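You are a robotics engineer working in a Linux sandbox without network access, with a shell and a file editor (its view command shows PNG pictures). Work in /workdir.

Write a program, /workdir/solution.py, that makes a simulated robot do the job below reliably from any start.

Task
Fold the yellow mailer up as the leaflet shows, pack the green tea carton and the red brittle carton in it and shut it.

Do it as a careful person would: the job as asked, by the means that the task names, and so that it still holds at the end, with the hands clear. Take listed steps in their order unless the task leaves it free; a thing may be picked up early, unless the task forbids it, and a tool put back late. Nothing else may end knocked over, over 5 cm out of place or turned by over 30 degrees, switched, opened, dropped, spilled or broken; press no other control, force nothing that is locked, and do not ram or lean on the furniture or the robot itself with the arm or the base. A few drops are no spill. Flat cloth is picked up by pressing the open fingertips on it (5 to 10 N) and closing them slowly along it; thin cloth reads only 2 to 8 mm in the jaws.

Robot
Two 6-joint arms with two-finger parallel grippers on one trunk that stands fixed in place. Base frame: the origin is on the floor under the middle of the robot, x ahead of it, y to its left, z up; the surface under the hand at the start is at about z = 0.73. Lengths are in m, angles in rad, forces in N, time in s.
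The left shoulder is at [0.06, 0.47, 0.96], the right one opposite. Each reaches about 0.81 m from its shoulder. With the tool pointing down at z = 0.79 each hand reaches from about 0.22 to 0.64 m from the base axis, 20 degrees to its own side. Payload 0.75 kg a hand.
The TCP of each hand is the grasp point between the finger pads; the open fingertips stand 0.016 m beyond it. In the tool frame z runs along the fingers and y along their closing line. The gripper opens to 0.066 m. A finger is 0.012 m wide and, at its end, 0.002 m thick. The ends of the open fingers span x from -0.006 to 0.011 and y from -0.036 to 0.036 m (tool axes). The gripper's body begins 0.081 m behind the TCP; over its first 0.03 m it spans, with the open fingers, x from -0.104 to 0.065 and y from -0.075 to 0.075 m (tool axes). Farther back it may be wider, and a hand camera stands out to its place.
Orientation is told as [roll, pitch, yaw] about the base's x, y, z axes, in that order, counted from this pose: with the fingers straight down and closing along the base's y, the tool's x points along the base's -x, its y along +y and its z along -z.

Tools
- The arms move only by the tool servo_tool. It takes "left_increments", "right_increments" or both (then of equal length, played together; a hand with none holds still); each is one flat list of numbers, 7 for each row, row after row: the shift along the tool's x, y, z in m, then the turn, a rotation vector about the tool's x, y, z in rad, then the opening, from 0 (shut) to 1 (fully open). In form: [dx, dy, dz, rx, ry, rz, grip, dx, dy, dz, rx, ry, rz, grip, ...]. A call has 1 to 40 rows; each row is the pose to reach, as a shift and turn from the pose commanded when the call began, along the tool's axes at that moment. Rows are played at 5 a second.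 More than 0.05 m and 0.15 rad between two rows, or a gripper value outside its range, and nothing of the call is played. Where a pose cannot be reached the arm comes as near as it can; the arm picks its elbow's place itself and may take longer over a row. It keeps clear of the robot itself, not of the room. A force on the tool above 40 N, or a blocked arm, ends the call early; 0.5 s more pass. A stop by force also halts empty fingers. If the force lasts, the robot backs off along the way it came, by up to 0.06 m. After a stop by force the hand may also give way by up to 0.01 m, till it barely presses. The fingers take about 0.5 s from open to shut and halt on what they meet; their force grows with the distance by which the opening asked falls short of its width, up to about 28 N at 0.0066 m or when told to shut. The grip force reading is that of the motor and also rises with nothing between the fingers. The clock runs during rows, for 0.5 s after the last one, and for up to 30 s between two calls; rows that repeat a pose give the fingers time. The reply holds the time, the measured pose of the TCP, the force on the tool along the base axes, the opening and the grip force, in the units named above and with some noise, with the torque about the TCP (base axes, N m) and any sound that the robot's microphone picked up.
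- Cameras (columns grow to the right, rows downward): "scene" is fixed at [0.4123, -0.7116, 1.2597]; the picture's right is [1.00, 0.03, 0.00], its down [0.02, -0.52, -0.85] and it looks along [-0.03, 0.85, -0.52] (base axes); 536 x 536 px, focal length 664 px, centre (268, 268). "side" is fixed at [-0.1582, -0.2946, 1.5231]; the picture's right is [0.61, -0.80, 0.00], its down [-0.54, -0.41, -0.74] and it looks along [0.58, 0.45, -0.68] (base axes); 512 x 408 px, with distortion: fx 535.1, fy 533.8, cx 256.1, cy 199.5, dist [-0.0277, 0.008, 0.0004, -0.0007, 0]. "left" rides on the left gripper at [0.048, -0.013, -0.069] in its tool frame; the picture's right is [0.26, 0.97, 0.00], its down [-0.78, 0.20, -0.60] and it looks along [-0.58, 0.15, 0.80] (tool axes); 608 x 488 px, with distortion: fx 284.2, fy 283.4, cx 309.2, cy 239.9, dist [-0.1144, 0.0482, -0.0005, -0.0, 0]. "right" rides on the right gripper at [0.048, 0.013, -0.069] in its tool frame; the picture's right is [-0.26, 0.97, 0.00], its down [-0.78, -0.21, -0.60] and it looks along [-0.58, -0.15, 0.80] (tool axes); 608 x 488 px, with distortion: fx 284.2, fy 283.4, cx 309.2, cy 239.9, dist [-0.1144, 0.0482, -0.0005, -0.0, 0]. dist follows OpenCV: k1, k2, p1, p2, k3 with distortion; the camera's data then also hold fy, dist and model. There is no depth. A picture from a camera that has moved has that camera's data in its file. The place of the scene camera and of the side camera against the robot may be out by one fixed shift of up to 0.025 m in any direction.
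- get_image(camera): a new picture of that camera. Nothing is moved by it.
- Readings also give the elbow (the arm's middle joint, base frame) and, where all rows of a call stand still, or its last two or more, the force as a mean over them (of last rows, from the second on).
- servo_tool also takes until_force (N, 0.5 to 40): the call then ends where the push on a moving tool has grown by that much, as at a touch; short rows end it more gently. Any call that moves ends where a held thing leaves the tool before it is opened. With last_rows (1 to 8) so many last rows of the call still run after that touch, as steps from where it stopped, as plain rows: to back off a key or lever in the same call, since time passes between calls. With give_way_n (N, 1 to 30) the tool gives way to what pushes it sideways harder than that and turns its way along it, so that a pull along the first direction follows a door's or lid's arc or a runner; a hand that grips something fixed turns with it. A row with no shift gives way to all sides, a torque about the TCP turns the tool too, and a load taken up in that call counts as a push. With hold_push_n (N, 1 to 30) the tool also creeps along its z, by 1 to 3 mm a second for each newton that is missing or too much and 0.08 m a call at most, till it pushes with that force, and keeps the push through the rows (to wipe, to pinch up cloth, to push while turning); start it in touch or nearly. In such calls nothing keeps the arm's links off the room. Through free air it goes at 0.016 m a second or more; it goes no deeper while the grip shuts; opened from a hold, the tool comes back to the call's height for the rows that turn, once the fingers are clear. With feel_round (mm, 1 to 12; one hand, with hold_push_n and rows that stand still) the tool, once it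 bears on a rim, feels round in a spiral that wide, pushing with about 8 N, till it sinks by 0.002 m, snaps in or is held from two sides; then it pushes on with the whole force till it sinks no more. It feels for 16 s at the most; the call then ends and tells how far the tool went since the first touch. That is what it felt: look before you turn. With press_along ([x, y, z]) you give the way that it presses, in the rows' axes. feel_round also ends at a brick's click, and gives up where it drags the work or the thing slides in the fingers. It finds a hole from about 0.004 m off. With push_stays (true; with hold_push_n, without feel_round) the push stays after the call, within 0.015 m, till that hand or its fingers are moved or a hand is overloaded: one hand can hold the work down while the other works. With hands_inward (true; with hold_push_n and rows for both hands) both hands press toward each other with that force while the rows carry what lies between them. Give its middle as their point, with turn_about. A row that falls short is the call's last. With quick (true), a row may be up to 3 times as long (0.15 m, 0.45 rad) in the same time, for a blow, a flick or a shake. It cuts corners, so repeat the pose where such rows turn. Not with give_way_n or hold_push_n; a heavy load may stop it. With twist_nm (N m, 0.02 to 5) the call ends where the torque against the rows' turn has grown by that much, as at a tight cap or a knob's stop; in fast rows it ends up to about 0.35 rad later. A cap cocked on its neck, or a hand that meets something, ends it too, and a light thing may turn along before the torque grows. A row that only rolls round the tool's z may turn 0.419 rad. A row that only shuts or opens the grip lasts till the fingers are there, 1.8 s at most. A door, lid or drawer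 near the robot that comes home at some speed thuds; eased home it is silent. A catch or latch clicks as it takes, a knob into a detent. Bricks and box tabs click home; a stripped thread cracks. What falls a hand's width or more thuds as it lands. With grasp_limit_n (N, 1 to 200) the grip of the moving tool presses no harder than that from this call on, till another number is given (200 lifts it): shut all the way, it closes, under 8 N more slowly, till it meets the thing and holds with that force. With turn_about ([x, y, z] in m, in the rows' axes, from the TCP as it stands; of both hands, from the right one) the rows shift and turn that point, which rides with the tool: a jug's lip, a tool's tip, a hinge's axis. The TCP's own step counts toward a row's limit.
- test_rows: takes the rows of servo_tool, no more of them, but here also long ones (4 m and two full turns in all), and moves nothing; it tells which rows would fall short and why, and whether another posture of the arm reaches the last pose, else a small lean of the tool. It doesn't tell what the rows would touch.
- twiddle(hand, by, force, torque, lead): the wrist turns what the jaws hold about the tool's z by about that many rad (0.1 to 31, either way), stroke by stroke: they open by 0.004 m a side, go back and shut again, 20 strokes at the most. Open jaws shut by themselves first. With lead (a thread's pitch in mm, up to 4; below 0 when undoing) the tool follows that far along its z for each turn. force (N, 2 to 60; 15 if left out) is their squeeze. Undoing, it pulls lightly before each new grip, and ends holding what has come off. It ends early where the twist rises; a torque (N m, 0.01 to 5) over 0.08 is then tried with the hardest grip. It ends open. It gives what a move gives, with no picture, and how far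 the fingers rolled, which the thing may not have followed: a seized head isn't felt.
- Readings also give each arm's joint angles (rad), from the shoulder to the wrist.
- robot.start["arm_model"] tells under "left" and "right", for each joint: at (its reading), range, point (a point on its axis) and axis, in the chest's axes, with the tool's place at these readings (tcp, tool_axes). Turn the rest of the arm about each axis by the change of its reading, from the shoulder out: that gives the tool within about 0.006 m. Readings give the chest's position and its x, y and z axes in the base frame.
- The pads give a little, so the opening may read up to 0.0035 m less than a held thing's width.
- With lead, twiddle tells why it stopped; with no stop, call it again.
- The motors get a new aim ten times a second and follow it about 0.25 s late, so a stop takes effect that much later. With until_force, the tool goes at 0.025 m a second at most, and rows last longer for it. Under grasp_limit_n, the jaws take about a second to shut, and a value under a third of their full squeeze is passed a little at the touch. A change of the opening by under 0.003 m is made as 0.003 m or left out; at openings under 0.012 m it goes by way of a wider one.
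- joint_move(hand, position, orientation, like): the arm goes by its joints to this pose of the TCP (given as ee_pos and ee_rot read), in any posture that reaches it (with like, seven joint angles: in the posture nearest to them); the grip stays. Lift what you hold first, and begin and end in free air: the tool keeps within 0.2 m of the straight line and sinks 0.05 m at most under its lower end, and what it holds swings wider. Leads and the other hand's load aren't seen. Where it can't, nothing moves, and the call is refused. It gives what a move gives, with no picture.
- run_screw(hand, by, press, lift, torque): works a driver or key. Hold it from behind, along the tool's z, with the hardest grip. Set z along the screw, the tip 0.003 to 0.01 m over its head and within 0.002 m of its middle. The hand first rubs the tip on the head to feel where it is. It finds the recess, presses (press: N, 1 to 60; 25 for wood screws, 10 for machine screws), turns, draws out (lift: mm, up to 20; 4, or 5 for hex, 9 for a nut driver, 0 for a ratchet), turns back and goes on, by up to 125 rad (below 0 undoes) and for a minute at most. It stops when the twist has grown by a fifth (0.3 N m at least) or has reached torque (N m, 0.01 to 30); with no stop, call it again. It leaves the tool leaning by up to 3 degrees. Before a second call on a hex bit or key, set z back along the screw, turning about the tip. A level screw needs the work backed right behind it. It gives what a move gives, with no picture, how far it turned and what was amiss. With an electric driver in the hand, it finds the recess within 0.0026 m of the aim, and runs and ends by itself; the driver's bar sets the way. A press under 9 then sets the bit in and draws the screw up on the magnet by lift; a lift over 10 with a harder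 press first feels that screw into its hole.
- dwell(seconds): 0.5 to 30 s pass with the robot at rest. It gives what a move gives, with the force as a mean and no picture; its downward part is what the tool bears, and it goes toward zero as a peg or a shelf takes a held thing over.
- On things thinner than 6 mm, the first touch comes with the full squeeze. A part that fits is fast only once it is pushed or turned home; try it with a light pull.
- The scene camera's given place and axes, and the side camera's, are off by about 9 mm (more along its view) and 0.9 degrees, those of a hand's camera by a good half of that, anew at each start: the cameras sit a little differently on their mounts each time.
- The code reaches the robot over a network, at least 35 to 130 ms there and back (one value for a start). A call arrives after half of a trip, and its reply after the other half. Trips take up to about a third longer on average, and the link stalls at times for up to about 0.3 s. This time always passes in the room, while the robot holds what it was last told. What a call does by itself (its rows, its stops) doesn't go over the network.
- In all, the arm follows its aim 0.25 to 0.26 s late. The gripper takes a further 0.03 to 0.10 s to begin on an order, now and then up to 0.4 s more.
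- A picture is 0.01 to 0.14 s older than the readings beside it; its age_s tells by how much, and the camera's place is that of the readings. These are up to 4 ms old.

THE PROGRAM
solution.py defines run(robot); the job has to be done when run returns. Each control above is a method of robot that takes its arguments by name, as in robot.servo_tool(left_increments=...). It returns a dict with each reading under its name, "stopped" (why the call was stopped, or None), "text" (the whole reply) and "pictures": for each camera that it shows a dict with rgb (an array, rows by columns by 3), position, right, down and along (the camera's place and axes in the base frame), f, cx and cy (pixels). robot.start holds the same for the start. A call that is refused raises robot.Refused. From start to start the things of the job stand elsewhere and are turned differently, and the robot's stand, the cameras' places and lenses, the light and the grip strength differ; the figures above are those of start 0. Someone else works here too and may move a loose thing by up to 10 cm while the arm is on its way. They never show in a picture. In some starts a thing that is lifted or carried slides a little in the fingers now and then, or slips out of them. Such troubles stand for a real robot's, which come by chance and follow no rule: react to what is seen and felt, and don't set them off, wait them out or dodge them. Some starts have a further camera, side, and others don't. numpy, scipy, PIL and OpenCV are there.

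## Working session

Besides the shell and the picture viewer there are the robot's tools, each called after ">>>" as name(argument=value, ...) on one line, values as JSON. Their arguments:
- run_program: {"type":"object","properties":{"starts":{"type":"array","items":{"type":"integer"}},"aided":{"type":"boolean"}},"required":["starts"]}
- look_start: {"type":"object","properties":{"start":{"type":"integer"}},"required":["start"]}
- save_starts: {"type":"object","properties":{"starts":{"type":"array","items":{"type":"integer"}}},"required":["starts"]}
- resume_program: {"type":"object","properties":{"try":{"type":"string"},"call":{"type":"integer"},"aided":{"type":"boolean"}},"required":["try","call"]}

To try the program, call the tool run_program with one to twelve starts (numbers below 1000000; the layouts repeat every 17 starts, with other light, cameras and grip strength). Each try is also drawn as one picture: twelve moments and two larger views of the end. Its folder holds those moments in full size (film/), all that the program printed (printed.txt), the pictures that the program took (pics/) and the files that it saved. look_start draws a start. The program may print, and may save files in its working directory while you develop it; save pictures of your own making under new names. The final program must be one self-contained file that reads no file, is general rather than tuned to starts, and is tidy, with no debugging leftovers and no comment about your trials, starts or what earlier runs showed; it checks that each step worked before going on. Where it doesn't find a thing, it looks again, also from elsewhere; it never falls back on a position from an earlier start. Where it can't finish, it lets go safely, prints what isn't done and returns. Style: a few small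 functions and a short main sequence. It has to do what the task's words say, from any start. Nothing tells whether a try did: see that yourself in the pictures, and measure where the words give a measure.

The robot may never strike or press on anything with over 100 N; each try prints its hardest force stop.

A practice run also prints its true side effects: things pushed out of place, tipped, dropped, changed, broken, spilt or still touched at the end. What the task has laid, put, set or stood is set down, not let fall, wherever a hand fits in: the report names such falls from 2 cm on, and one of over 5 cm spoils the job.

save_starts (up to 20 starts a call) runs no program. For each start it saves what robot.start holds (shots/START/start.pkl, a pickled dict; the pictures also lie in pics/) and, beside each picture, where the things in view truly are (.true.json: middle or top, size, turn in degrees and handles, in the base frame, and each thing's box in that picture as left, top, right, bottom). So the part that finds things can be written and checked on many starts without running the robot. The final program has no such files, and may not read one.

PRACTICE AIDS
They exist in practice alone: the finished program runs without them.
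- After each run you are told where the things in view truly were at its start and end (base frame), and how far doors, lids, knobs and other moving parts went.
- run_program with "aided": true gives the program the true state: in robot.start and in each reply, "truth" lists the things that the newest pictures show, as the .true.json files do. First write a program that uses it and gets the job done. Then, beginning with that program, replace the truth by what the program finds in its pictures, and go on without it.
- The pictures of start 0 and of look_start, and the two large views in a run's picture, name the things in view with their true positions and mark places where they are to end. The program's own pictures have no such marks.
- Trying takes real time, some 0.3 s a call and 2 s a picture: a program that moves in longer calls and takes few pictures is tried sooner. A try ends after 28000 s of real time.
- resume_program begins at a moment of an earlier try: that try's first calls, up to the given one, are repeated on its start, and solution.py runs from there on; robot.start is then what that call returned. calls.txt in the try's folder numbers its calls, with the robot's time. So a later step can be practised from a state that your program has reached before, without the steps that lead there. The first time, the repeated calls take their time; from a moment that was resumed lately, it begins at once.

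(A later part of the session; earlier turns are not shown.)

```bash
cd /workdir && cat p/dev.py p/x13.py p/x14.py p/x16.py
```

```text
# ---- development helpers
import pickle, time, os
np.set_printoptions(precision=1, suppress=True, linewidth=200)
class Spy:
    "counts calls and logs pictures"
    def __init__(s, robot, n=0): s.r = robot; s.start = robot.start; s.Refused = robot.Refused; s.n = n; s.known = {}; s.pics = []; s.note(robot.start); s.t0 = time.time()
    def note(s, r):
        s.fresh = [t['name'] for t in r.get('truth', [])]
        for t in r.get('truth', []): s.known[t['name']] = t
    def __getattr__(s, k):
        def f(**kw):
            r = getattr(s.r, k)(**kw); s.n += 1; s.note(r)
            if k == 'get_image': s.pics = (s.pics + [(kw['camera'], r['pictures'][kw['camera']])])[-4:]
            extra = [l for l in r['text'].split('\n') if l and not l.startswith(('t:', 'left_', 'right_', 'chest', 'left joints', 'right joints'))]
            if extra and k != 'get_image': print('TEXT', s.n, extra)
            return r
        return f
def I(v): return ','.join(str(round(x)) for x in v)
def short(n): return ''.join(w[0] for w in n.split()).upper() if ' ' in n else n
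def use_truth(cell, place=True):
    K = cell.robot.known; m = K['yellow mailer']
    if place: cell.place = on_table(*m['centre'][:2], m['yaw'] + 90)
    for n in CREASES:
        if 'yellow mailer ' + n in K: cell.angles[n] = K['yellow mailer ' + n]['now']
SAID = {}
def say(cell, label='', side=None):
    K = cell.robot.known; m = K.get('yellow mailer'); s = ''
    if side:
        a = cell.arms[side]; t = [.003, 0, .016]; p = apply(inv(cell.place) @ a.where(), t)*1000
        s = f"err {I(p - apply(inv(cell.place) @ a.forward(a.goal), t)*1000)} w{a.width*1000:.0f} F {I(cell.reply[side+'_contact_force'])}"
    ang = ' '.join(f"{short(n)}{'' if 'yellow mailer '+n in cell.robot.fresh else '?'} {K['yellow mailer '+n]['now']:.{int(abs(K['yellow mailer '+n]['now']) < 10)}f}" for n in CREASES if 'yellow mailer '+n in K and abs(K['yellow mailer '+n]['now'] - SAID.get(n, 0)) > 1.9 and not SAID.update({n: K['yellow mailer '+n]['now']}))
    print(cell.robot.n, f"t{cell.reply['t']:.0f}", label, s, m and f"| {I(np.array(m['centre'][:2])*1000)} {m['yaw']+90:.0f}{' tilt %.0f' % m['tilt'] if m['tilt'] > .5 else ''} |", ang, flush=True)
def keep(cell, name):
    if 'dump' in dir(type(cell.robot.r)): return
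    d = {k: v for k, v in cell.__dict__.items() if k not in ('robot', 'arms')}
    pickle.dump((d, {h: a.__dict__ for h, a in cell.arms.items()}, cell.robot.n, cell.robot.known), open(name + '.state', 'wb')); print('STATE', name, 'at call', cell.robot.n)
def back(robot, path):
    d, arms, n, known = pickle.load(open(path, 'rb')); cell = Cell.__new__(Cell); cell.__dict__.update(d); cell.arms = {}
    for h in arms: cell.arms[h] = Arm.__new__(Arm); cell.arms[h].__dict__.update(arms[h])
    cell.robot = Spy(robot, n); cell.robot.known = {**known, **cell.robot.known}
    return cell


def from_old(robot, path, n):
    d = pickle.load(open(path, 'rb')); st = pickle.load(open(f'/workdir/shots/{n}/start.pkl', 'rb'))
    class R: start = st
    cell = Cell(R); cell.robot = Spy(robot, d['n']); cell.reply = d['last']; cell.robot.note(d['last'])
    for h, a in cell.arms.items():
        a.read(d['last']); a.offsets = d['off'][h]; a.mount = d['mount'][h]; a.command = d['cmd'][h]; a.goal = a.solve(a.command, a.joints)[0] + a.offsets; a.grip = d['grip'][h]
    cell.place = d['M']; return cell
def peek(cell, *cams, label='peek'):
    for c in cams: cell.robot.get_image(camera=c)
    say(cell, label)
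def logged(cell, views, loose, found):
    K = cell.robot.known; m = K.get('yellow mailer'); T = {n: K['yellow mailer '+n]['now'] for n in CREASES if 'yellow mailer '+n in K}
    pics = [(c, {**p, 'rgb': cv2.imencode('.png', p['rgb'])[1]}) for c, p in cell.robot.pics[-len(views):]]
    pickle.dump(dict(pics=pics, frames=[v.frame for v in views], doubts=[v.doubt[[0, 3]] for v in views], place=cell.place, angles=cell.angles, loose=loose, truth=T, m=m, found=tuple(found[:5])), open('/tmp/survey.pkl' if 'dump' in dir(type(cell.robot.r)) else f'survey{cell.robot.n:03d}.pkl', 'wb'))
    ang = ' '.join(f"{short(n)} {a:.0f}" + (f"({T[n]:.0f})" if n in T and abs(T[n]-a) > 2.5 else '') for n, a in found.angles.items() if abs(T.get(n, a) - a) > 3.5 or abs(a - cell.angles[n]) > 3.5)
    p = np.r_[found.place[:2, 3]*1000, heading(found.place)]
    print(cell.robot.n, f'  SEE {found.score:.0f} {found.share:.2f}', I(p), 'moved', I(p - np.r_[cell.place[:2, 3]*1000, heading(cell.place)]), m and f"vs {I(p - np.r_[np.array(m['centre'][:2])*1000, m['yaw']+90])}", ang, flush=True)
def quiet():
    import sys
    if 'sim' not in sys.modules: sys.stdout = open('log.txt', 'w', buffering=1)
def margin(cell, side, keys):
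    "smallest joint margin along the keys, or None"
    arm = cell.arms[side]
    try: rows = arm.route([keys[0]._replace(step=None)] + keys[1:]); n = len(arm.route([keys[0]._replace(step=None)]))
    except Trouble: return None
    J = np.array([r[0] for r in rows[n-1:]]); m = np.minimum(J - arm.limits[0], arm.limits[1] - J).min(0)
    return f'{m.min():.2f}j{m.argmin()}'
def sayc(cell, carton, place):
    t = cell.robot.known.get(carton.name)
    print('    ', carton.name[:3], I(place[:3, 3]*1000), round(heading(place)), t and f"true {I(np.array(t['centre'])*1000)} {t['yaw']:.0f} tilt {t['tilt']:.0f}")
def contacts():
    import mujoco
    m, d = r.m, r.d; f = np.zeros(6); out = {}
    for i, (a, b) in enumerate(d.contact.geom):
        mujoco.mj_contactForce(m, d, i, f); k = m.geom(a).name + '/' + m.geom(b).name
        o = out.setdefault(k, [0, 0]); o[0] += f[0]; o[1] = o[1] + f[0]*apply(inv(cell.place), d.contact.pos[i])*1000
    print('   C', '; '.join(f"{'/'.join(short(n) if n in PANELS else n[:12] for n in k.split('/'))} {v[0]:.1f} @{I(v[1]/v[0])}" for k, v in out.items() if v[0] > .3 and not k.endswith('carton')))
def ghost(cell, side, k):
    "worst force that joint friction can feign at a pose, and joints"
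    arm = cell.arms[side]
    try: q = arm.posture(k.pose)
    except Trouble: return 'X'
    A = np.linalg.inv(arm.chain(q)[1].T)[:3] * STIFFNESS * PLAY
    return f"{max(np.linalg.norm(A @ s) for s in product((1, -1), repeat=6)):.0f}N[{I(q*57.3)}]"
def expect(cell, **angles):
    full = {short(n): n for n in CREASES}
    for k, v in angles.items(): cell.angles[full[k]] = v
def s_drag(cell, x=.38):
    cell.move(right=away(cell, 'right', .12))
    drag(cell, on_table(x, 0.12, 0))
def s_crease(cell):
    crease_front_wall(cell, 45, 25); expect(cell, LLW=0, FW=18)
    cell.move(left=[key('left', cell.place, (-120, 25, 100), 0, 4, 180, 1, 1, step=None)])
    survey(cell, 'left', 'front wall'); keep(cell, 'creased')
def s_front(cell):
    cell.move(right=press(cell, 'right', 28, 75, -95, 47, -90)); say(cell, 'hold', 'right')
    for angle in (156, 162):
        push_front_wall(cell, angle, 5); expect(cell, FW=86, LFE=-5, RFE=-5); survey(cell, 'left')
        if cell.angles['front wall'] >= 85: break
    keep(cell, 'front')
def s_back(cell):
    cell.move(right=away(cell, 'right', .12) + press(cell, 'right', 5, 170, -90, 45, -90, 1)); say(cell, 'hold', 'right')
    push_back_wall(cell, 156, 5); expect(cell, BW=86, LBE=-5, RBE=-5); survey(cell, 'left'); keep(cell, 'walls')
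def s_ears(cell, side):
    o = OTHER[side]; S = side[0].upper()
    if side == 'right': cell.move(right=leave_back_wall(cell, 'right') + [beside(cell, 'right')]); say(cell, 'let go')
    cell.move(**{o: away(cell, o, .1) + take_front_wall(cell, o)}); say(cell, 'pinch', o)
    for end in ('back', 'front'): push_ear(cell, side, end, 155 if end == 'back' else 158, 4); say(cell, end, side); 'hits' in globals() and hits()
    expect(cell, **{S+'FE': 88, S+'BE': 88}); survey(cell, side); keep(cell, side + '_ears')
def s_raise(cell, side):
    S = side[0].upper()
    raise_side(cell, side, 3); expect(cell, **{S+'OW': 48, S+'WT': 5, S+'IW': 5}); survey(cell, side); keep(cell, side + '_raised')
def s_roll(cell, side):
    S = side[0].upper()
    if side == 'left':
        cell.move(right=leave_front_wall(cell, 'right') + [beside(cell, 'right', -90)]); survey(cell, 'right', 'back wall')
        cell.move(right=take_back_wall(cell, 'right')); say(cell, 'back held', 'right'); H()
    roll_side(cell, side); expect(cell, **{S+'OW': 90, S+'WT': 90, S+'IW': 90}); survey(cell, side); keep(cell, side + '_done')
def s_open(cell):
    far = max(apply(cell.place, np.pad(np.array(panel.outline) / 1000, ((0, 0), (0, 1))))[:, 0].max() for panel in PANELS.values())
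    for c in CARTONS: park(cell, c)
    bring(cell, on_table(np.clip(far - 0.29, 0.31, 0.33), 0.12, 0))
    cell.move(right=press(cell, 'right', 180, 115, -60, 38, 90)); say(cell, 'hold', 'right')
    for force in (8, 11, 14):
        pry(cell, 'left lid wing', (187, 138), -90, force)
        if cell.angles['left lid wing'] > 8: break
    cell.move(right=away(cell, 'right') + press(cell, 'right', -22, 75, -80, 45, -90)); say(cell, 'hold', 'right')
    for _ in range(3):
        swing_lid(cell, 100, 4); survey(cell, 'left', 'back wall', 'left lid wing')
        if cell.angles['back wall'] > 25: break
    cell.move(right=away(cell, 'right', .12)); bring(cell, on_table(.385, 0.12, 0)); keep(cell, 'lid')
def s_pack(cell):
    cell.move(right=[key('right', cell.place, (0, 260, 170), -90, 30, 180, step=None)])
    slide_box(cell, 'left', on_table(.385, .04, 0)); cell.move(left=leave_front_wall(cell, 'left') + [beside(cell, 'left')]); survey(cell, 'left'); keep(cell, 'box')
    pack(cell, CARTONS[1], .0026); cell.move(left=[beside(cell, 'left')]); survey(cell, 'right'); pack(cell, CARTONS[0], .0216); cell.move(right=[beside(cell, 'right', -90)]); survey(cell, 'left'); keep(cell, 'packed')
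def H(): 'hits' in globals() and hits()
def H(): 'hits' in globals() and hits()
def go(cell):
    expect(cell, FW=0, LFE=0, RFE=0); cell.move(right=away(cell, 'right', .1))
    s_crease(cell); H(); s_front(cell); H(); s_back(cell); H()
    for side in SIDES: s_ears(cell, side); s_raise(cell, side); H(); s_roll(cell, side); H()
def run(robot):
    quiet(); go(back(robot, '/workdir/runs/033_start9/front.state'))
def H(): 'hits' in globals() and hits()
def true(cell, n): return cell.robot.known['yellow mailer ' + n]['now']
def go(cell):
    move = cell.move
    def slow(carrying=False, options=None, **keys):
        (side, way), *more = keys.items()
        if more or len(way) not in (10, 7) or way[0].step is None: return move(carrying, options, **keys)
        for i in range(0, len(way), 3): move(carrying, options, **{side: way[i:i+3]}); say(cell, f'   .{i}', side)
    cell.move = slow
    keep0 = keep
    def keep1(c, n): del cell.move; keep0(c, n); cell.move = slow
    globals()['keep'] = keep1
    s_roll(cell, 'left'); peek(cell, 'scene')
    if true(cell, 'left outer wall') < 80: return
    s_ears(cell, 'right'); s_raise(cell, 'right'); s_roll(cell, 'right'); peek(cell, 'scene', 'side')
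def run(robot):
    quiet(); go(back(robot, '/workdir/runs/038_start9/left_raised.state'))
```

```bash
cd /workdir && cat p/c_see.py p/g_pack.py
```

```text
# ---------------------------------------------------------------- seeing the mailer

NAMES = list(PANELS)
Edges = namedtuple('Edges', 'panel points outward joins')
Fit = namedtuple('Fit', 'score share place angles cameras information')


def lineage(name):
    return lineage(PANELS[name].parent) + [name] if name else []


def sides_of(outline):
    """Start, end and outward normal of each side of an outline."""
    starts = np.array(outline, float)
    ends = np.roll(starts, -1, axis=0)
    turning = np.sign(np.sum(starts[:, 0] * ends[:, 1] - starts[:, 1] * ends[:, 0]))
    return starts, ends, unit(ends - starts)[:, ::-1] * (turning, -turning)


def make_edges(spacing=4):
    """Points along the panels' outlines and the floor's slots, with the panel that each is joined to."""
    slots = [[(a * 18, b * 84.3), (a * 41.3, b * 84.3), (a * 41.3, b * 89.2), (a * 18, b * 89.2)]
             for a in (1, -1) for b in (1, -1)]
    loops = [(index, panel.outline, 1) for index, panel in enumerate(PANELS.values())] + [(0, slot, -1) for slot in slots]
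    found = []
    for index, outline, sign in loops:
        for start, end, normal in zip(*sides_of(outline)):
            count = int(np.linalg.norm(end - start) / spacing)
            for point in start + np.outer((np.arange(count) + 0.5) / max(count, 1), end - start):
                beyond = [other for other, panel in enumerate(PANELS.values())
                          if cv2.pointPolygonTest(np.float32(panel.outline), tuple(point + 0.7 * normal), False) > 0]
                joins = -2 if sign < 0 else beyond[0] if beyond else -1
                found.append((index, np.r_[point, BOARD / 2] / 1000, np.r_[sign * normal, 0], joins))
    return Edges(*map(np.array, zip(*found)))


EDGES = make_edges()
HULLS = [sides_of(cv2.convexHull(np.float32(panel.outline))[:, 0] / 1000) for panel in PANELS.values()]
HANGS_ON = np.array([[crease in lineage(name) for crease in CREASES] for name in NAMES])


def first_hit(frames, eye, points):
    """Along the ray to each point: how far behind the point the first panel lies, and which it is."""
    parts = np.full((len(NAMES), len(points)), np.inf)
    for name, frame in frames.items():
        index = NAMES.index(name)
        starts, _, normals = HULLS[index]
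        origin, rays = apply(inv(frame), eye), (points - eye) @ frame[:3, :3]
        part = (BOARD / 2000 - origin[2]) / (rays[:, 2] + 1e-12)
        spots = origin[:2] + part[:, None] * rays[:, :2]
        inside = (spots @ normals.T < np.sum(starts * normals, axis=1)).all(axis=1) & (part > 0)
        parts[index, inside] = part[inside]
    behind = (parts.min(axis=0) - 1) * np.linalg.norm(points - eye, axis=1)
    return behind, np.where(np.isfinite(behind), parts.argmin(axis=0), -3)


def disc(radius):
    return cv2.getStructuringElement(cv2.MORPH_ELLIPSE, (2 * radius + 1, 2 * radius + 1))


class View:
    """A picture, what its pixels show, the pose of its camera and the doubt in that pose."""

    def __init__(self, picture, frame, doubt):
        self.frame, self.doubt = frame, np.repeat(doubt, 3)
        self.focal = np.array([picture['f'], picture.get('fy', picture['f'])])
        self.centre, self.distortion = np.array([picture['cx'], picture['cy']]), picture.get('dist', [0] * 5)
        rgb = np.float32(picture['rgb'])
        smooth = cv2.GaussianBlur(rgb, (0, 0), 1.2)
        self.red, self.green, self.blue = np.moveaxis(smooth / (smooth.sum(axis=2, keepdims=True) + 12), 2, 0)
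        self.yellow = (self.green - self.blue > 0.17) & (self.red > self.green - 0.06)
        grey = np.uint8((np.abs(self.red - self.blue) < 0.11) & (np.abs(self.red - self.green) < 0.1))
        self.hidden = cv2.dilate(cv2.morphologyEx(grey, cv2.MORPH_OPEN, disc(5)), disc(4)) > 0
        yellowness = cv2.GaussianBlur(rgb[..., 1] - rgb[..., 2], (0, 0), 0.8)
        weight = cv2.dilate(np.uint8(self.yellow), disc(2)) * ~self.hidden / (cv2.dilate(yellowness, disc(3)).clip(0) + 15)
        self.slopes = np.dstack([cv2.Sobel(yellowness, -1, *way) / 4 * weight for way in ((1, 0), (0, 1))])

    def project(self, points, frame=None):
        """Pixels of points in the base frame; far outside the picture for those not ahead of the camera."""
        local = apply(inv(self.frame if frame is None else frame), points)
        flat = local[..., :2] / np.maximum(local[..., 2:], 1e-4)
        square = np.sum(flat ** 2, axis=-1, keepdims=True).clip(0, 4)
        k1, k2, p1, p2, _ = self.distortion
        flat = flat * (1 + k1 * square + k2 * square ** 2 + 2 * flat.clip(-2, 2) @ [[p2], [p1]]) + square * [p2, p1]
        return (flat * self.focal + self.centre).clip(-9000, 9000)

    def sample(self, image, pixels, outside=0):
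        pixels = np.float32(pixels)
        return cv2.remap(np.float32(image) if image.dtype == bool else image, pixels.reshape(-1, *pixels.shape[-2:]),
                         None, cv2.INTER_LINEAR, borderValue=outside).reshape(*pixels.shape[:-1], *image.shape[2:])

    def outline(self, frames, camera):
        """The mailer's edges that the camera should show: panel, place, outward direction and more."""
        eye = camera[:3, 3]
        edges = Edges(*(column[np.isin(EDGES.panel, [NAMES.index(name) for name in frames])] for column in EDGES))
        every = np.array([frames.get(name, np.zeros((4, 4))) for name in NAMES])
        stack = every[edges.panel]
        points = np.einsum('nij,nj->ni', stack[:, :3, :3], edges.points) + stack[:, :3, 3]
        outward, faces = np.einsum('nij,nj->ni', stack[:, :3, :3], edges.outward), stack[:, :3, 2]
        rays, along = unit(points - eye), np.cross(faces, outward)
        across, facing = unit(np.cross(along, rays)), np.sum(faces * rays, axis=1)
        across *= np.sign(np.sum(across * outward, axis=1))[:, None]
        behind, met = first_hit(frames, eye, points + 0.0035 * across)
        crease = edges.joins >= 0
        shown = (first_hit(frames, eye, points - 0.0015 * outward)[0] > -0.002) & (np.abs(facing) > 0.1)
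        shown &= (edges.joins == -2) | (behind > 0.003)
        shown &= ~crease | (facing * np.sum(every[edges.joins, :3, 2] * rays, axis=1) < 0)
        points = points + BOARD / 2000 * np.where(crease[:, None], across, -np.sign(facing)[:, None] * faces)
        either = (met >= 0) & (edges.joins != -2) & (crease | (np.sum(outward * rays, axis=1) > -0.2))
        shown &= self.sample(self.hidden, self.project(points, camera), 1) < 0.1
        return [column[shown] for column in (edges.panel, points, across, along, either)]

    def match(self, frames, camera, reach):
        """Seeks each edge within reach (m) in the picture.

        Gives the panels, the points, how the pixel miss changes as a point moves, the miss, the pixels
        per metre, each edge's weight and how clearly it was found.
        """
        panels, points, across, along, either = self.outline(frames, camera)
        if not len(points):
            return panels, points, points, *np.zeros((4, 0))
        pixels = self.project(points, camera)
        change = np.stack([self.project(points + step, camera) - pixels for step in np.eye(3) * 1e-4], axis=2) / 1e-4
        tangent = np.einsum('nij,nj->ni', change, along)
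        normal = unit(tangent)[:, ::-1] * (1, -1)
        scale = np.einsum('ni,nij,nj->n', normal, change, across)
        normal, scale = normal * np.sign(scale)[:, None], np.abs(scale)
        window = np.clip(reach * scale, 1.5, 45)[:, None]
        steps = np.arange(-1.3 * window.max() - 1, 1.3 * window.max() + 1, 0.6)
        slopes = self.sample(self.slopes, pixels[:, None] + steps[:, None] * normal[:, None])
        drop = -np.sum(slopes * normal[:, None], axis=2)
        drop = np.where(either[:, None], np.abs(drop), drop.clip(0)) * (drop / (np.linalg.norm(slopes, axis=2) + 1e-6)) ** 6
        peaks = (drop >= np.roll(drop, 1, axis=1)) & (drop >= np.roll(drop, -1, axis=1))
        clear = peaks * np.clip((drop - 0.03) / np.where(either, 0.08, 0.2)[:, None], 0, 1) * np.exp(-(steps / window) ** 2)
        best, rows = (clear * (1 + drop)).argmax(axis=1).clip(1, len(steps) - 2), np.arange(len(points))
        before, peak, after = (drop[rows, best + side] for side in (-1, 0, 1))
        miss = steps[best] + 0.3 * np.clip((before - after) / np.minimum(before - 2 * peak + after, -1e-6), -1, 1)
        weight = np.minimum(1, np.linalg.norm(tangent, axis=1) * 0.004 / 6)
        return panels, points, np.einsum('ni,nij->nj', normal, change), miss, scale, weight, clear[rows, best]


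def rate(views, cameras, frames, reach):
    """How well the pictures bear out the mailer's edges, and the share of them that is found."""
    matches = [view.match(frames, camera, reach) for view, camera in zip(views, cameras)]
    found, sought = sum(match[5] @ match[6] for match in matches), sum(match[5].sum() for match in matches)
    return found - 0.3 * sought, found / (sought + 5)


def fit(views, place, angles, doubt, reaches, unknown=()):
    """Fits the mailer's place, its creases and the cameras' poses to the edges in the views.

    The doubt is that of the place (6 numbers) and of the creases; panels on unknown creases are left out.
    """
    spread = np.concatenate([doubt] + [view.doubt for view in views])
    state, first = np.zeros(len(spread)), len(doubt)

    def model():
        bent = {name: angles[name] + np.degrees(change) for name, change in zip(CREASES, state[6:])}
        frames = panel_frames(moved(place, state[:6]), bent)
        cameras = [moved(view.frame, change) for view, change in zip(views, state[first:].reshape(-1, 6))]
        return bent, frames, {name: frames[name] for name in NAMES if not set(lineage(name)) & set(unknown)}, cameras
    for reach in reaches:
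        _, frames, known, cameras = model()
        hinges = np.array([apply(frames[name], np.r_[PANELS[name].hinge, BOARD / 2] / 1000) for name in CREASES])
        axes = np.array([frames[name][:3, :3] @ PANELS[name].axis for name in CREASES])
        blocks = []
        for index, (view, camera) in enumerate(zip(views, cameras)):
            panels, points, sense, miss, scale, weight, clear = view.match(known, camera, reach)
            rows = np.zeros((len(points), len(state)))
            rows[:, :6] = np.c_[sense, np.cross(points - frames['floor'][:3, 3], sense)]
            rows[:, 6:first] = np.einsum('ni,nci->nc', sense, np.cross(axes, points[:, None] - hinges)) * HANGS_ON[panels]
            rows[:, first + 6 * index:][:, :6] = -np.c_[sense, np.cross(points - camera[:3, 3], sense)]
            noise = np.hypot(0.4, scale * reach / 4)
            blocks.append((rows / noise[:, None], miss / noise, weight * np.sqrt(clear) / 3))
        rows, misses, weights = (np.concatenate(column) for column in zip(*blocks))
        change = np.zeros(len(state))
        for _ in range(6):
            weighted = rows.T * weights / (1 + (misses - rows @ change) ** 2)
            information = weighted @ rows + np.diag(spread ** -2.)
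            change = np.linalg.solve(information, weighted @ misses - state / spread ** 2)
        state += change
    bent, frames, known, cameras = model()
    score, share = rate(views, cameras, known, 0.002)
    return Fit(score - np.sum((state / spread) ** 2) / 2, share, frames['floor'], bent, cameras, information)


def seek(views, angles):
    """The place on the table at which the mailer, folded as it is, covers the most yellow."""
    lattice = np.mgrid[-117:290:18, -225:226:18].reshape(2, -1).T
    points = []
    for name, frame in panel_frames(np.eye(4), angles).items():
        starts, _, normals = HULLS[NAMES.index(name)]
        inside = (lattice / 1000 @ normals.T < np.sum(starts * normals, axis=1)).all(axis=1)
        points += list(apply(frame, np.pad(lattice[inside] / 1000, ((0, 0), (0, 1)))))
    votes = [np.float32(2 * view.yellow - 1) * ~view.hidden for view in views]
    best = (0, 0.36, 0.14, 0)
    for shifts, turns in ((np.linspace(-0.18, 0.18, 19), np.arange(-90, 91, 10)), (np.linspace(-0.02, 0.02, 9), np.arange(-10, 11, 2))):
        spots = np.array([(best[1] + x, best[2] + y, 0) for x in shifts for y in shifts])
        found = []
        for degrees in best[3] + turns:
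            spread = spots[:, None] + apply(on_table(0, 0, degrees), points)
            cover = sum(view.sample(vote, view.project(spread)).mean(axis=1) for view, vote in zip(views, votes))
            found.append((cover.max(), *spots[cover.argmax(), :2], degrees))
        best = max(found)
    if best[0] < 0.1:
        raise Trouble('the mailer is not in sight')
    return on_table(*best[1:])


# ---------------------------------------------------------------- seeing the table and the cartons

GRID_STEP = 0.003
GRID = np.mgrid[0.1:0.85:GRID_STEP, -0.35:0.75:GRID_STEP].transpose(1, 2, 0)
Carton = namedtuple('Carton', 'name side size')
CARTONS = (Carton('red brittle carton', 'right', np.array([0.110, 0.042, 0.017])),
           Carton('green tea carton', 'left', np.array([0.105, 0.044, 0.019])))


def from_above(view, mask, height=0.):
    """A mask of the picture, laid out over the grid at a height above the table."""
    return view.sample(mask, view.project(np.dstack([GRID, np.full(GRID.shape[:2], TABLE + height)]))) > 0.5


def carton_mask(view, carton):
    if carton.name.startswith('red'):
        mask = view.red - 2 * view.green + view.blue > 0.24
    else:
        mask = (view.green - view.red > 0.13) & (view.green > view.blue - 0.02)
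    return cv2.morphologyEx(np.uint8(mask), cv2.MORPH_OPEN, disc(1))


def free_table(views, place):
    """The grid's cells that some view shows as bare table, or as covered by a carton or the blank alone."""
    free = np.zeros(GRID.shape[:2], np.uint8)
    for view in views:
        wood = ~view.hidden & ~view.yellow & (view.red - view.blue > 0.11) & (view.red - view.green > 0.04)
        free |= from_above(view, wood | (carton_mask(view, CARTONS[0]) | carton_mask(view, CARTONS[1])).astype(bool))
    for panel in PANELS.values():
        corners = apply(place, np.pad(np.array(panel.outline) / 1000, ((0, 0), (0, 1))))[:, :2]
        cv2.fillPoly(free, [np.int32((corners - GRID[0, 0]) / GRID_STEP)[:, ::-1]], 1)
    return cv2.morphologyEx(free, cv2.MORPH_CLOSE, disc(2))


def carton_corners(carton, place):
    return apply(place, np.mgrid[-0.5:1, -0.5:1, 0:2].reshape(3, -1).T * carton.size)


def fit_carton(view, carton, mask, place):
    """Fits the carton's silhouette to the patch of its colour. Gives the mean miss (m) and the place."""
    corners = view.project(carton_corners(carton, place))
    near = cv2.fillConvexPoly(np.zeros_like(mask), cv2.convexHull(np.int32(corners)), 1)
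    count, labels = cv2.connectedComponents(mask)
    pixels = np.argwhere(np.isin(labels, np.unique(labels[(near & mask) > 0])))[:, ::-1]
    if len(pixels) < 40:
        return np.inf, place
    ways = np.array([(np.cos(turn), np.sin(turn)) for turn in np.linspace(0, 2 * np.pi, 48, endpoint=False)])
    outermost = pixels[(pixels @ ways.T).argmax(axis=0)]
    cut_off = view.sample(view.hidden, outermost + 3 * ways, 1) > 0.5
    scale = view.focal[0] / np.linalg.norm(place[:3, 3] - view.frame[:3, 3])

    def misses(change):
        model = view.project(carton_corners(carton, moved(place, np.r_[change[:2], 0, 0, 0, change[2]])))
        miss = (np.sum(outermost * ways, axis=1) + 0.5 - (model @ ways.T).max(axis=0)) / scale
        return np.where(cut_off, miss.clip(0), miss)
    change = least_squares(misses, np.zeros(3), x_scale=(1, 1, 20), loss='soft_l1', f_scale=0.001).x
    miss = np.abs(misses(change)).mean() + 0.006 * cut_off.mean() + 0.7 / scale
    return miss, moved(place, np.r_[change[:2], 0, 0, 0, change[2]])


def find_carton(views, carton, height=0.):
    """The carton's place (the middle of its underside) if it lies flat at this height, else None."""
    found = [(0.008, None)]
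    for view in views:
        mask = carton_mask(view, carton)
        plan = cv2.morphologyEx(np.uint8(from_above(view, mask > 0, height + carton.size[2] / 2)), cv2.MORPH_CLOSE, disc(3))
        for contour in cv2.findContours(plan, cv2.RETR_EXTERNAL, cv2.CHAIN_APPROX_SIMPLE)[0]:
            middle, (width, length), degrees = cv2.minAreaRect(contour[..., ::-1].copy())
            if 0.06 < max(width, length) * GRID_STEP < 0.17 and 0.025 < min(width, length) * GRID_STEP < 0.1:
                start = on_table(*GRID[0, 0] + np.array(middle) * GRID_STEP, degrees + 90 * (length > width))
                found.append(fit_carton(view, carton, mask, pose((0, 0, height)) @ start))
    return min(found, key=lambda candidate: candidate[0])[1]


# ---------------------------------------------------------------- the cartons

HAND = np.array([(x, y, 16 - height) for x, half, height in ((28, 75, 97), (-28, 75, 97), (65, 25, 85), (-112, 22, 115), (-112, 22, 155))
                 for y in (half, -half)]) / 1000
GENTLE, FIRM = {'grasp_limit_n': 7}, {'grasp_limit_n': 200}
PARKING = {'right': on_table(0.56, -0.135, 0), 'left': on_table(0.42, 0.5, 0)}
LOOKOUTS = {'right': ((0.42, -0.15), (0.3, -0.08), (0.52, -0.05)), 'left': ((0.4, 0.45), (0.3, 0.5), (0.5, 0.3))}
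HALF_TURN = about((0, 0, 1), 180)


def room_for(hand):
    """How far the hand's body stays from the robot's own front and from the things to the right."""
    points = apply(hand.pose, HAND)
    above = np.maximum(points[:, 2] - TABLE - 0.1, 0) * 2
    return min(np.min(points[:, 0] - 0.16), np.min(0.64 - points[:, 0]), np.min(points[:, 1] + 0.25 + above), 0.05)


def locate(cell, carton):
    """Where a carton lies on the table; the hand goes looking for it where no camera shows it."""
    side = carton.side
    for spot in (None, *LOOKOUTS[side]):
        if spot:
            cell.move(**{side: [key(side, pose((*spot, TABLE)), (0, 0, 170), -10, 20, 180, 1, step=None)]})
        place = find_carton([cell.view(camera) for camera in (side, *cell.fixed)], carton)
        if place is not None:
            return place
    raise Trouble(f'the {carton.name} is not in sight')


def hold_on(carton, place, height=0., grip=0., **more):
    """A key with the fingers across the carton, leaning along it."""
    return key(carton.side, place, (0, 0, 7 + height), 0, 24 if carton.side == 'right' else 0, -90, grip, **more)


def best_grasp(cell, carton, place, targets):
    """Chooses how the hand is turned on the carton, and which way round to put it down."""
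    arm = cell.arms[carton.side]
    for tilts in ((0,), (9, -9), (16, -16)):
        found = []
        for end, tilt, target in product((np.eye(4), HALF_TURN), tilts, targets):
            turn = end @ about((1, 0, 0), tilt, (0, 0, 7))
            keys = [hold_on(carton, place @ turn, 100, step=None), hold_on(carton, place @ turn, -5, step=40),
                    hold_on(carton, target, 80, step=40), hold_on(carton, target, step=40)]
            with suppress(Trouble):
                found.append((room_for(keys[1]) - len(arm.route(keys)) * 1e-4, turn, target))
        if found:
            return max(found, key=lambda option: option[0])[1:]
    raise Trouble(f'the {carton.name} is out of reach')


def pick_up(cell, carton, targets):
    """Grasps a carton on the table. Gives the frame of the grasp and the target that suits it."""
    side, place, opened = carton.side, locate(cell, carton), (carton.size[1] + 0.017) / OPENING
    for _ in range(4):
        turn, target = best_grasp(cell, carton, place, targets)
        cell.move(**{side: [hold_on(carton, place @ turn, 100, 1, step=None), hold_on(carton, place @ turn, 70, 1, step=25)]})
        seen = find_carton([cell.view(side)], carton)
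        seen = locate(cell, carton) if seen is None else seen
        seen = seen if seen[:3, 0] @ place[:3, 0] > 0 else seen @ HALF_TURN
        change, place = np.abs(gap(seen, place)), seen
        if change[:2].max() < 0.02 and change[5] < 0.15:
            break
    place = place @ turn
    cell.move(**{side: [hold_on(carton, place, 25, opened, step=20), hold_on(carton, place, 0, opened, step=8)]})
    cell.move(options=GENTLE, **{side: [hold_on(carton, place)] * 7}); say(cell, 'gripped', side); sayc(cell, carton, place)
    if abs(cell.arms[side].width - carton.size[1] + 0.001) > 0.005:
        raise Trouble(f'the {carton.name} is not in the fingers')
    return place, target


def carry(cell, carton, place, target, height, by=None):
    """Carries the held carton over, by way of a place if one is given, at a height (mm); sets it down and lets go."""
    side, opened = carton.side, (carton.size[1] + 0.007) / OPENING
    rise = height - (target[2, 3] - TABLE) * 1000
    way = [hold_on(carton, place, 15, step=10)]
    if by is not None:
        way += [hold_on(carton, pose(by, target[:3, :3]), lift, step=25) for lift in (15, height)]
    cell.move(True, **{side: way + [hold_on(carton, target, rise, step=25)]})
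    cell.move(True, **{side: [hold_on(carton, target, 8, step=10), hold_on(carton, target, step=4, push=-UP * 2)]}); say(cell, 'set', side)
    cell.move(options=FIRM, **{side: [hold_on(carton, target, 0, opened)] * 3 + [hold_on(carton, target, 30, opened, step=10), hold_on(carton, target, 120, opened, step=25)]})
    sayc(cell, carton, target)


def in_the_way(carton, place):
    corners = carton_corners(carton, place)
    if carton.side == 'left':
        return corners[:, 1].min() < 0.39
    return corners[:, 0].min() < 0.49 or corners[:, 1].max() > -0.08


def park(cell, carton):
    """Puts a carton aside if it lies where the blank or the hands will pass."""
    if in_the_way(carton, locate(cell, carton)):
        spot = PARKING[carton.side]
        carry(cell, carton, *pick_up(cell, carton, [spot, spot @ HALF_TURN]), 15)


def pack(cell, carton, level):
    spot = cell.place @ pose((0, 0, level), exp((0, 0, np.pi / 2)))
    carry(cell, carton, *pick_up(cell, carton, [spot] if carton.side == 'right' else [spot, spot @ HALF_TURN]), 80,
          apply(cell.place, (-0.01, SIDES[carton.side] * 0.175, 0)))
```

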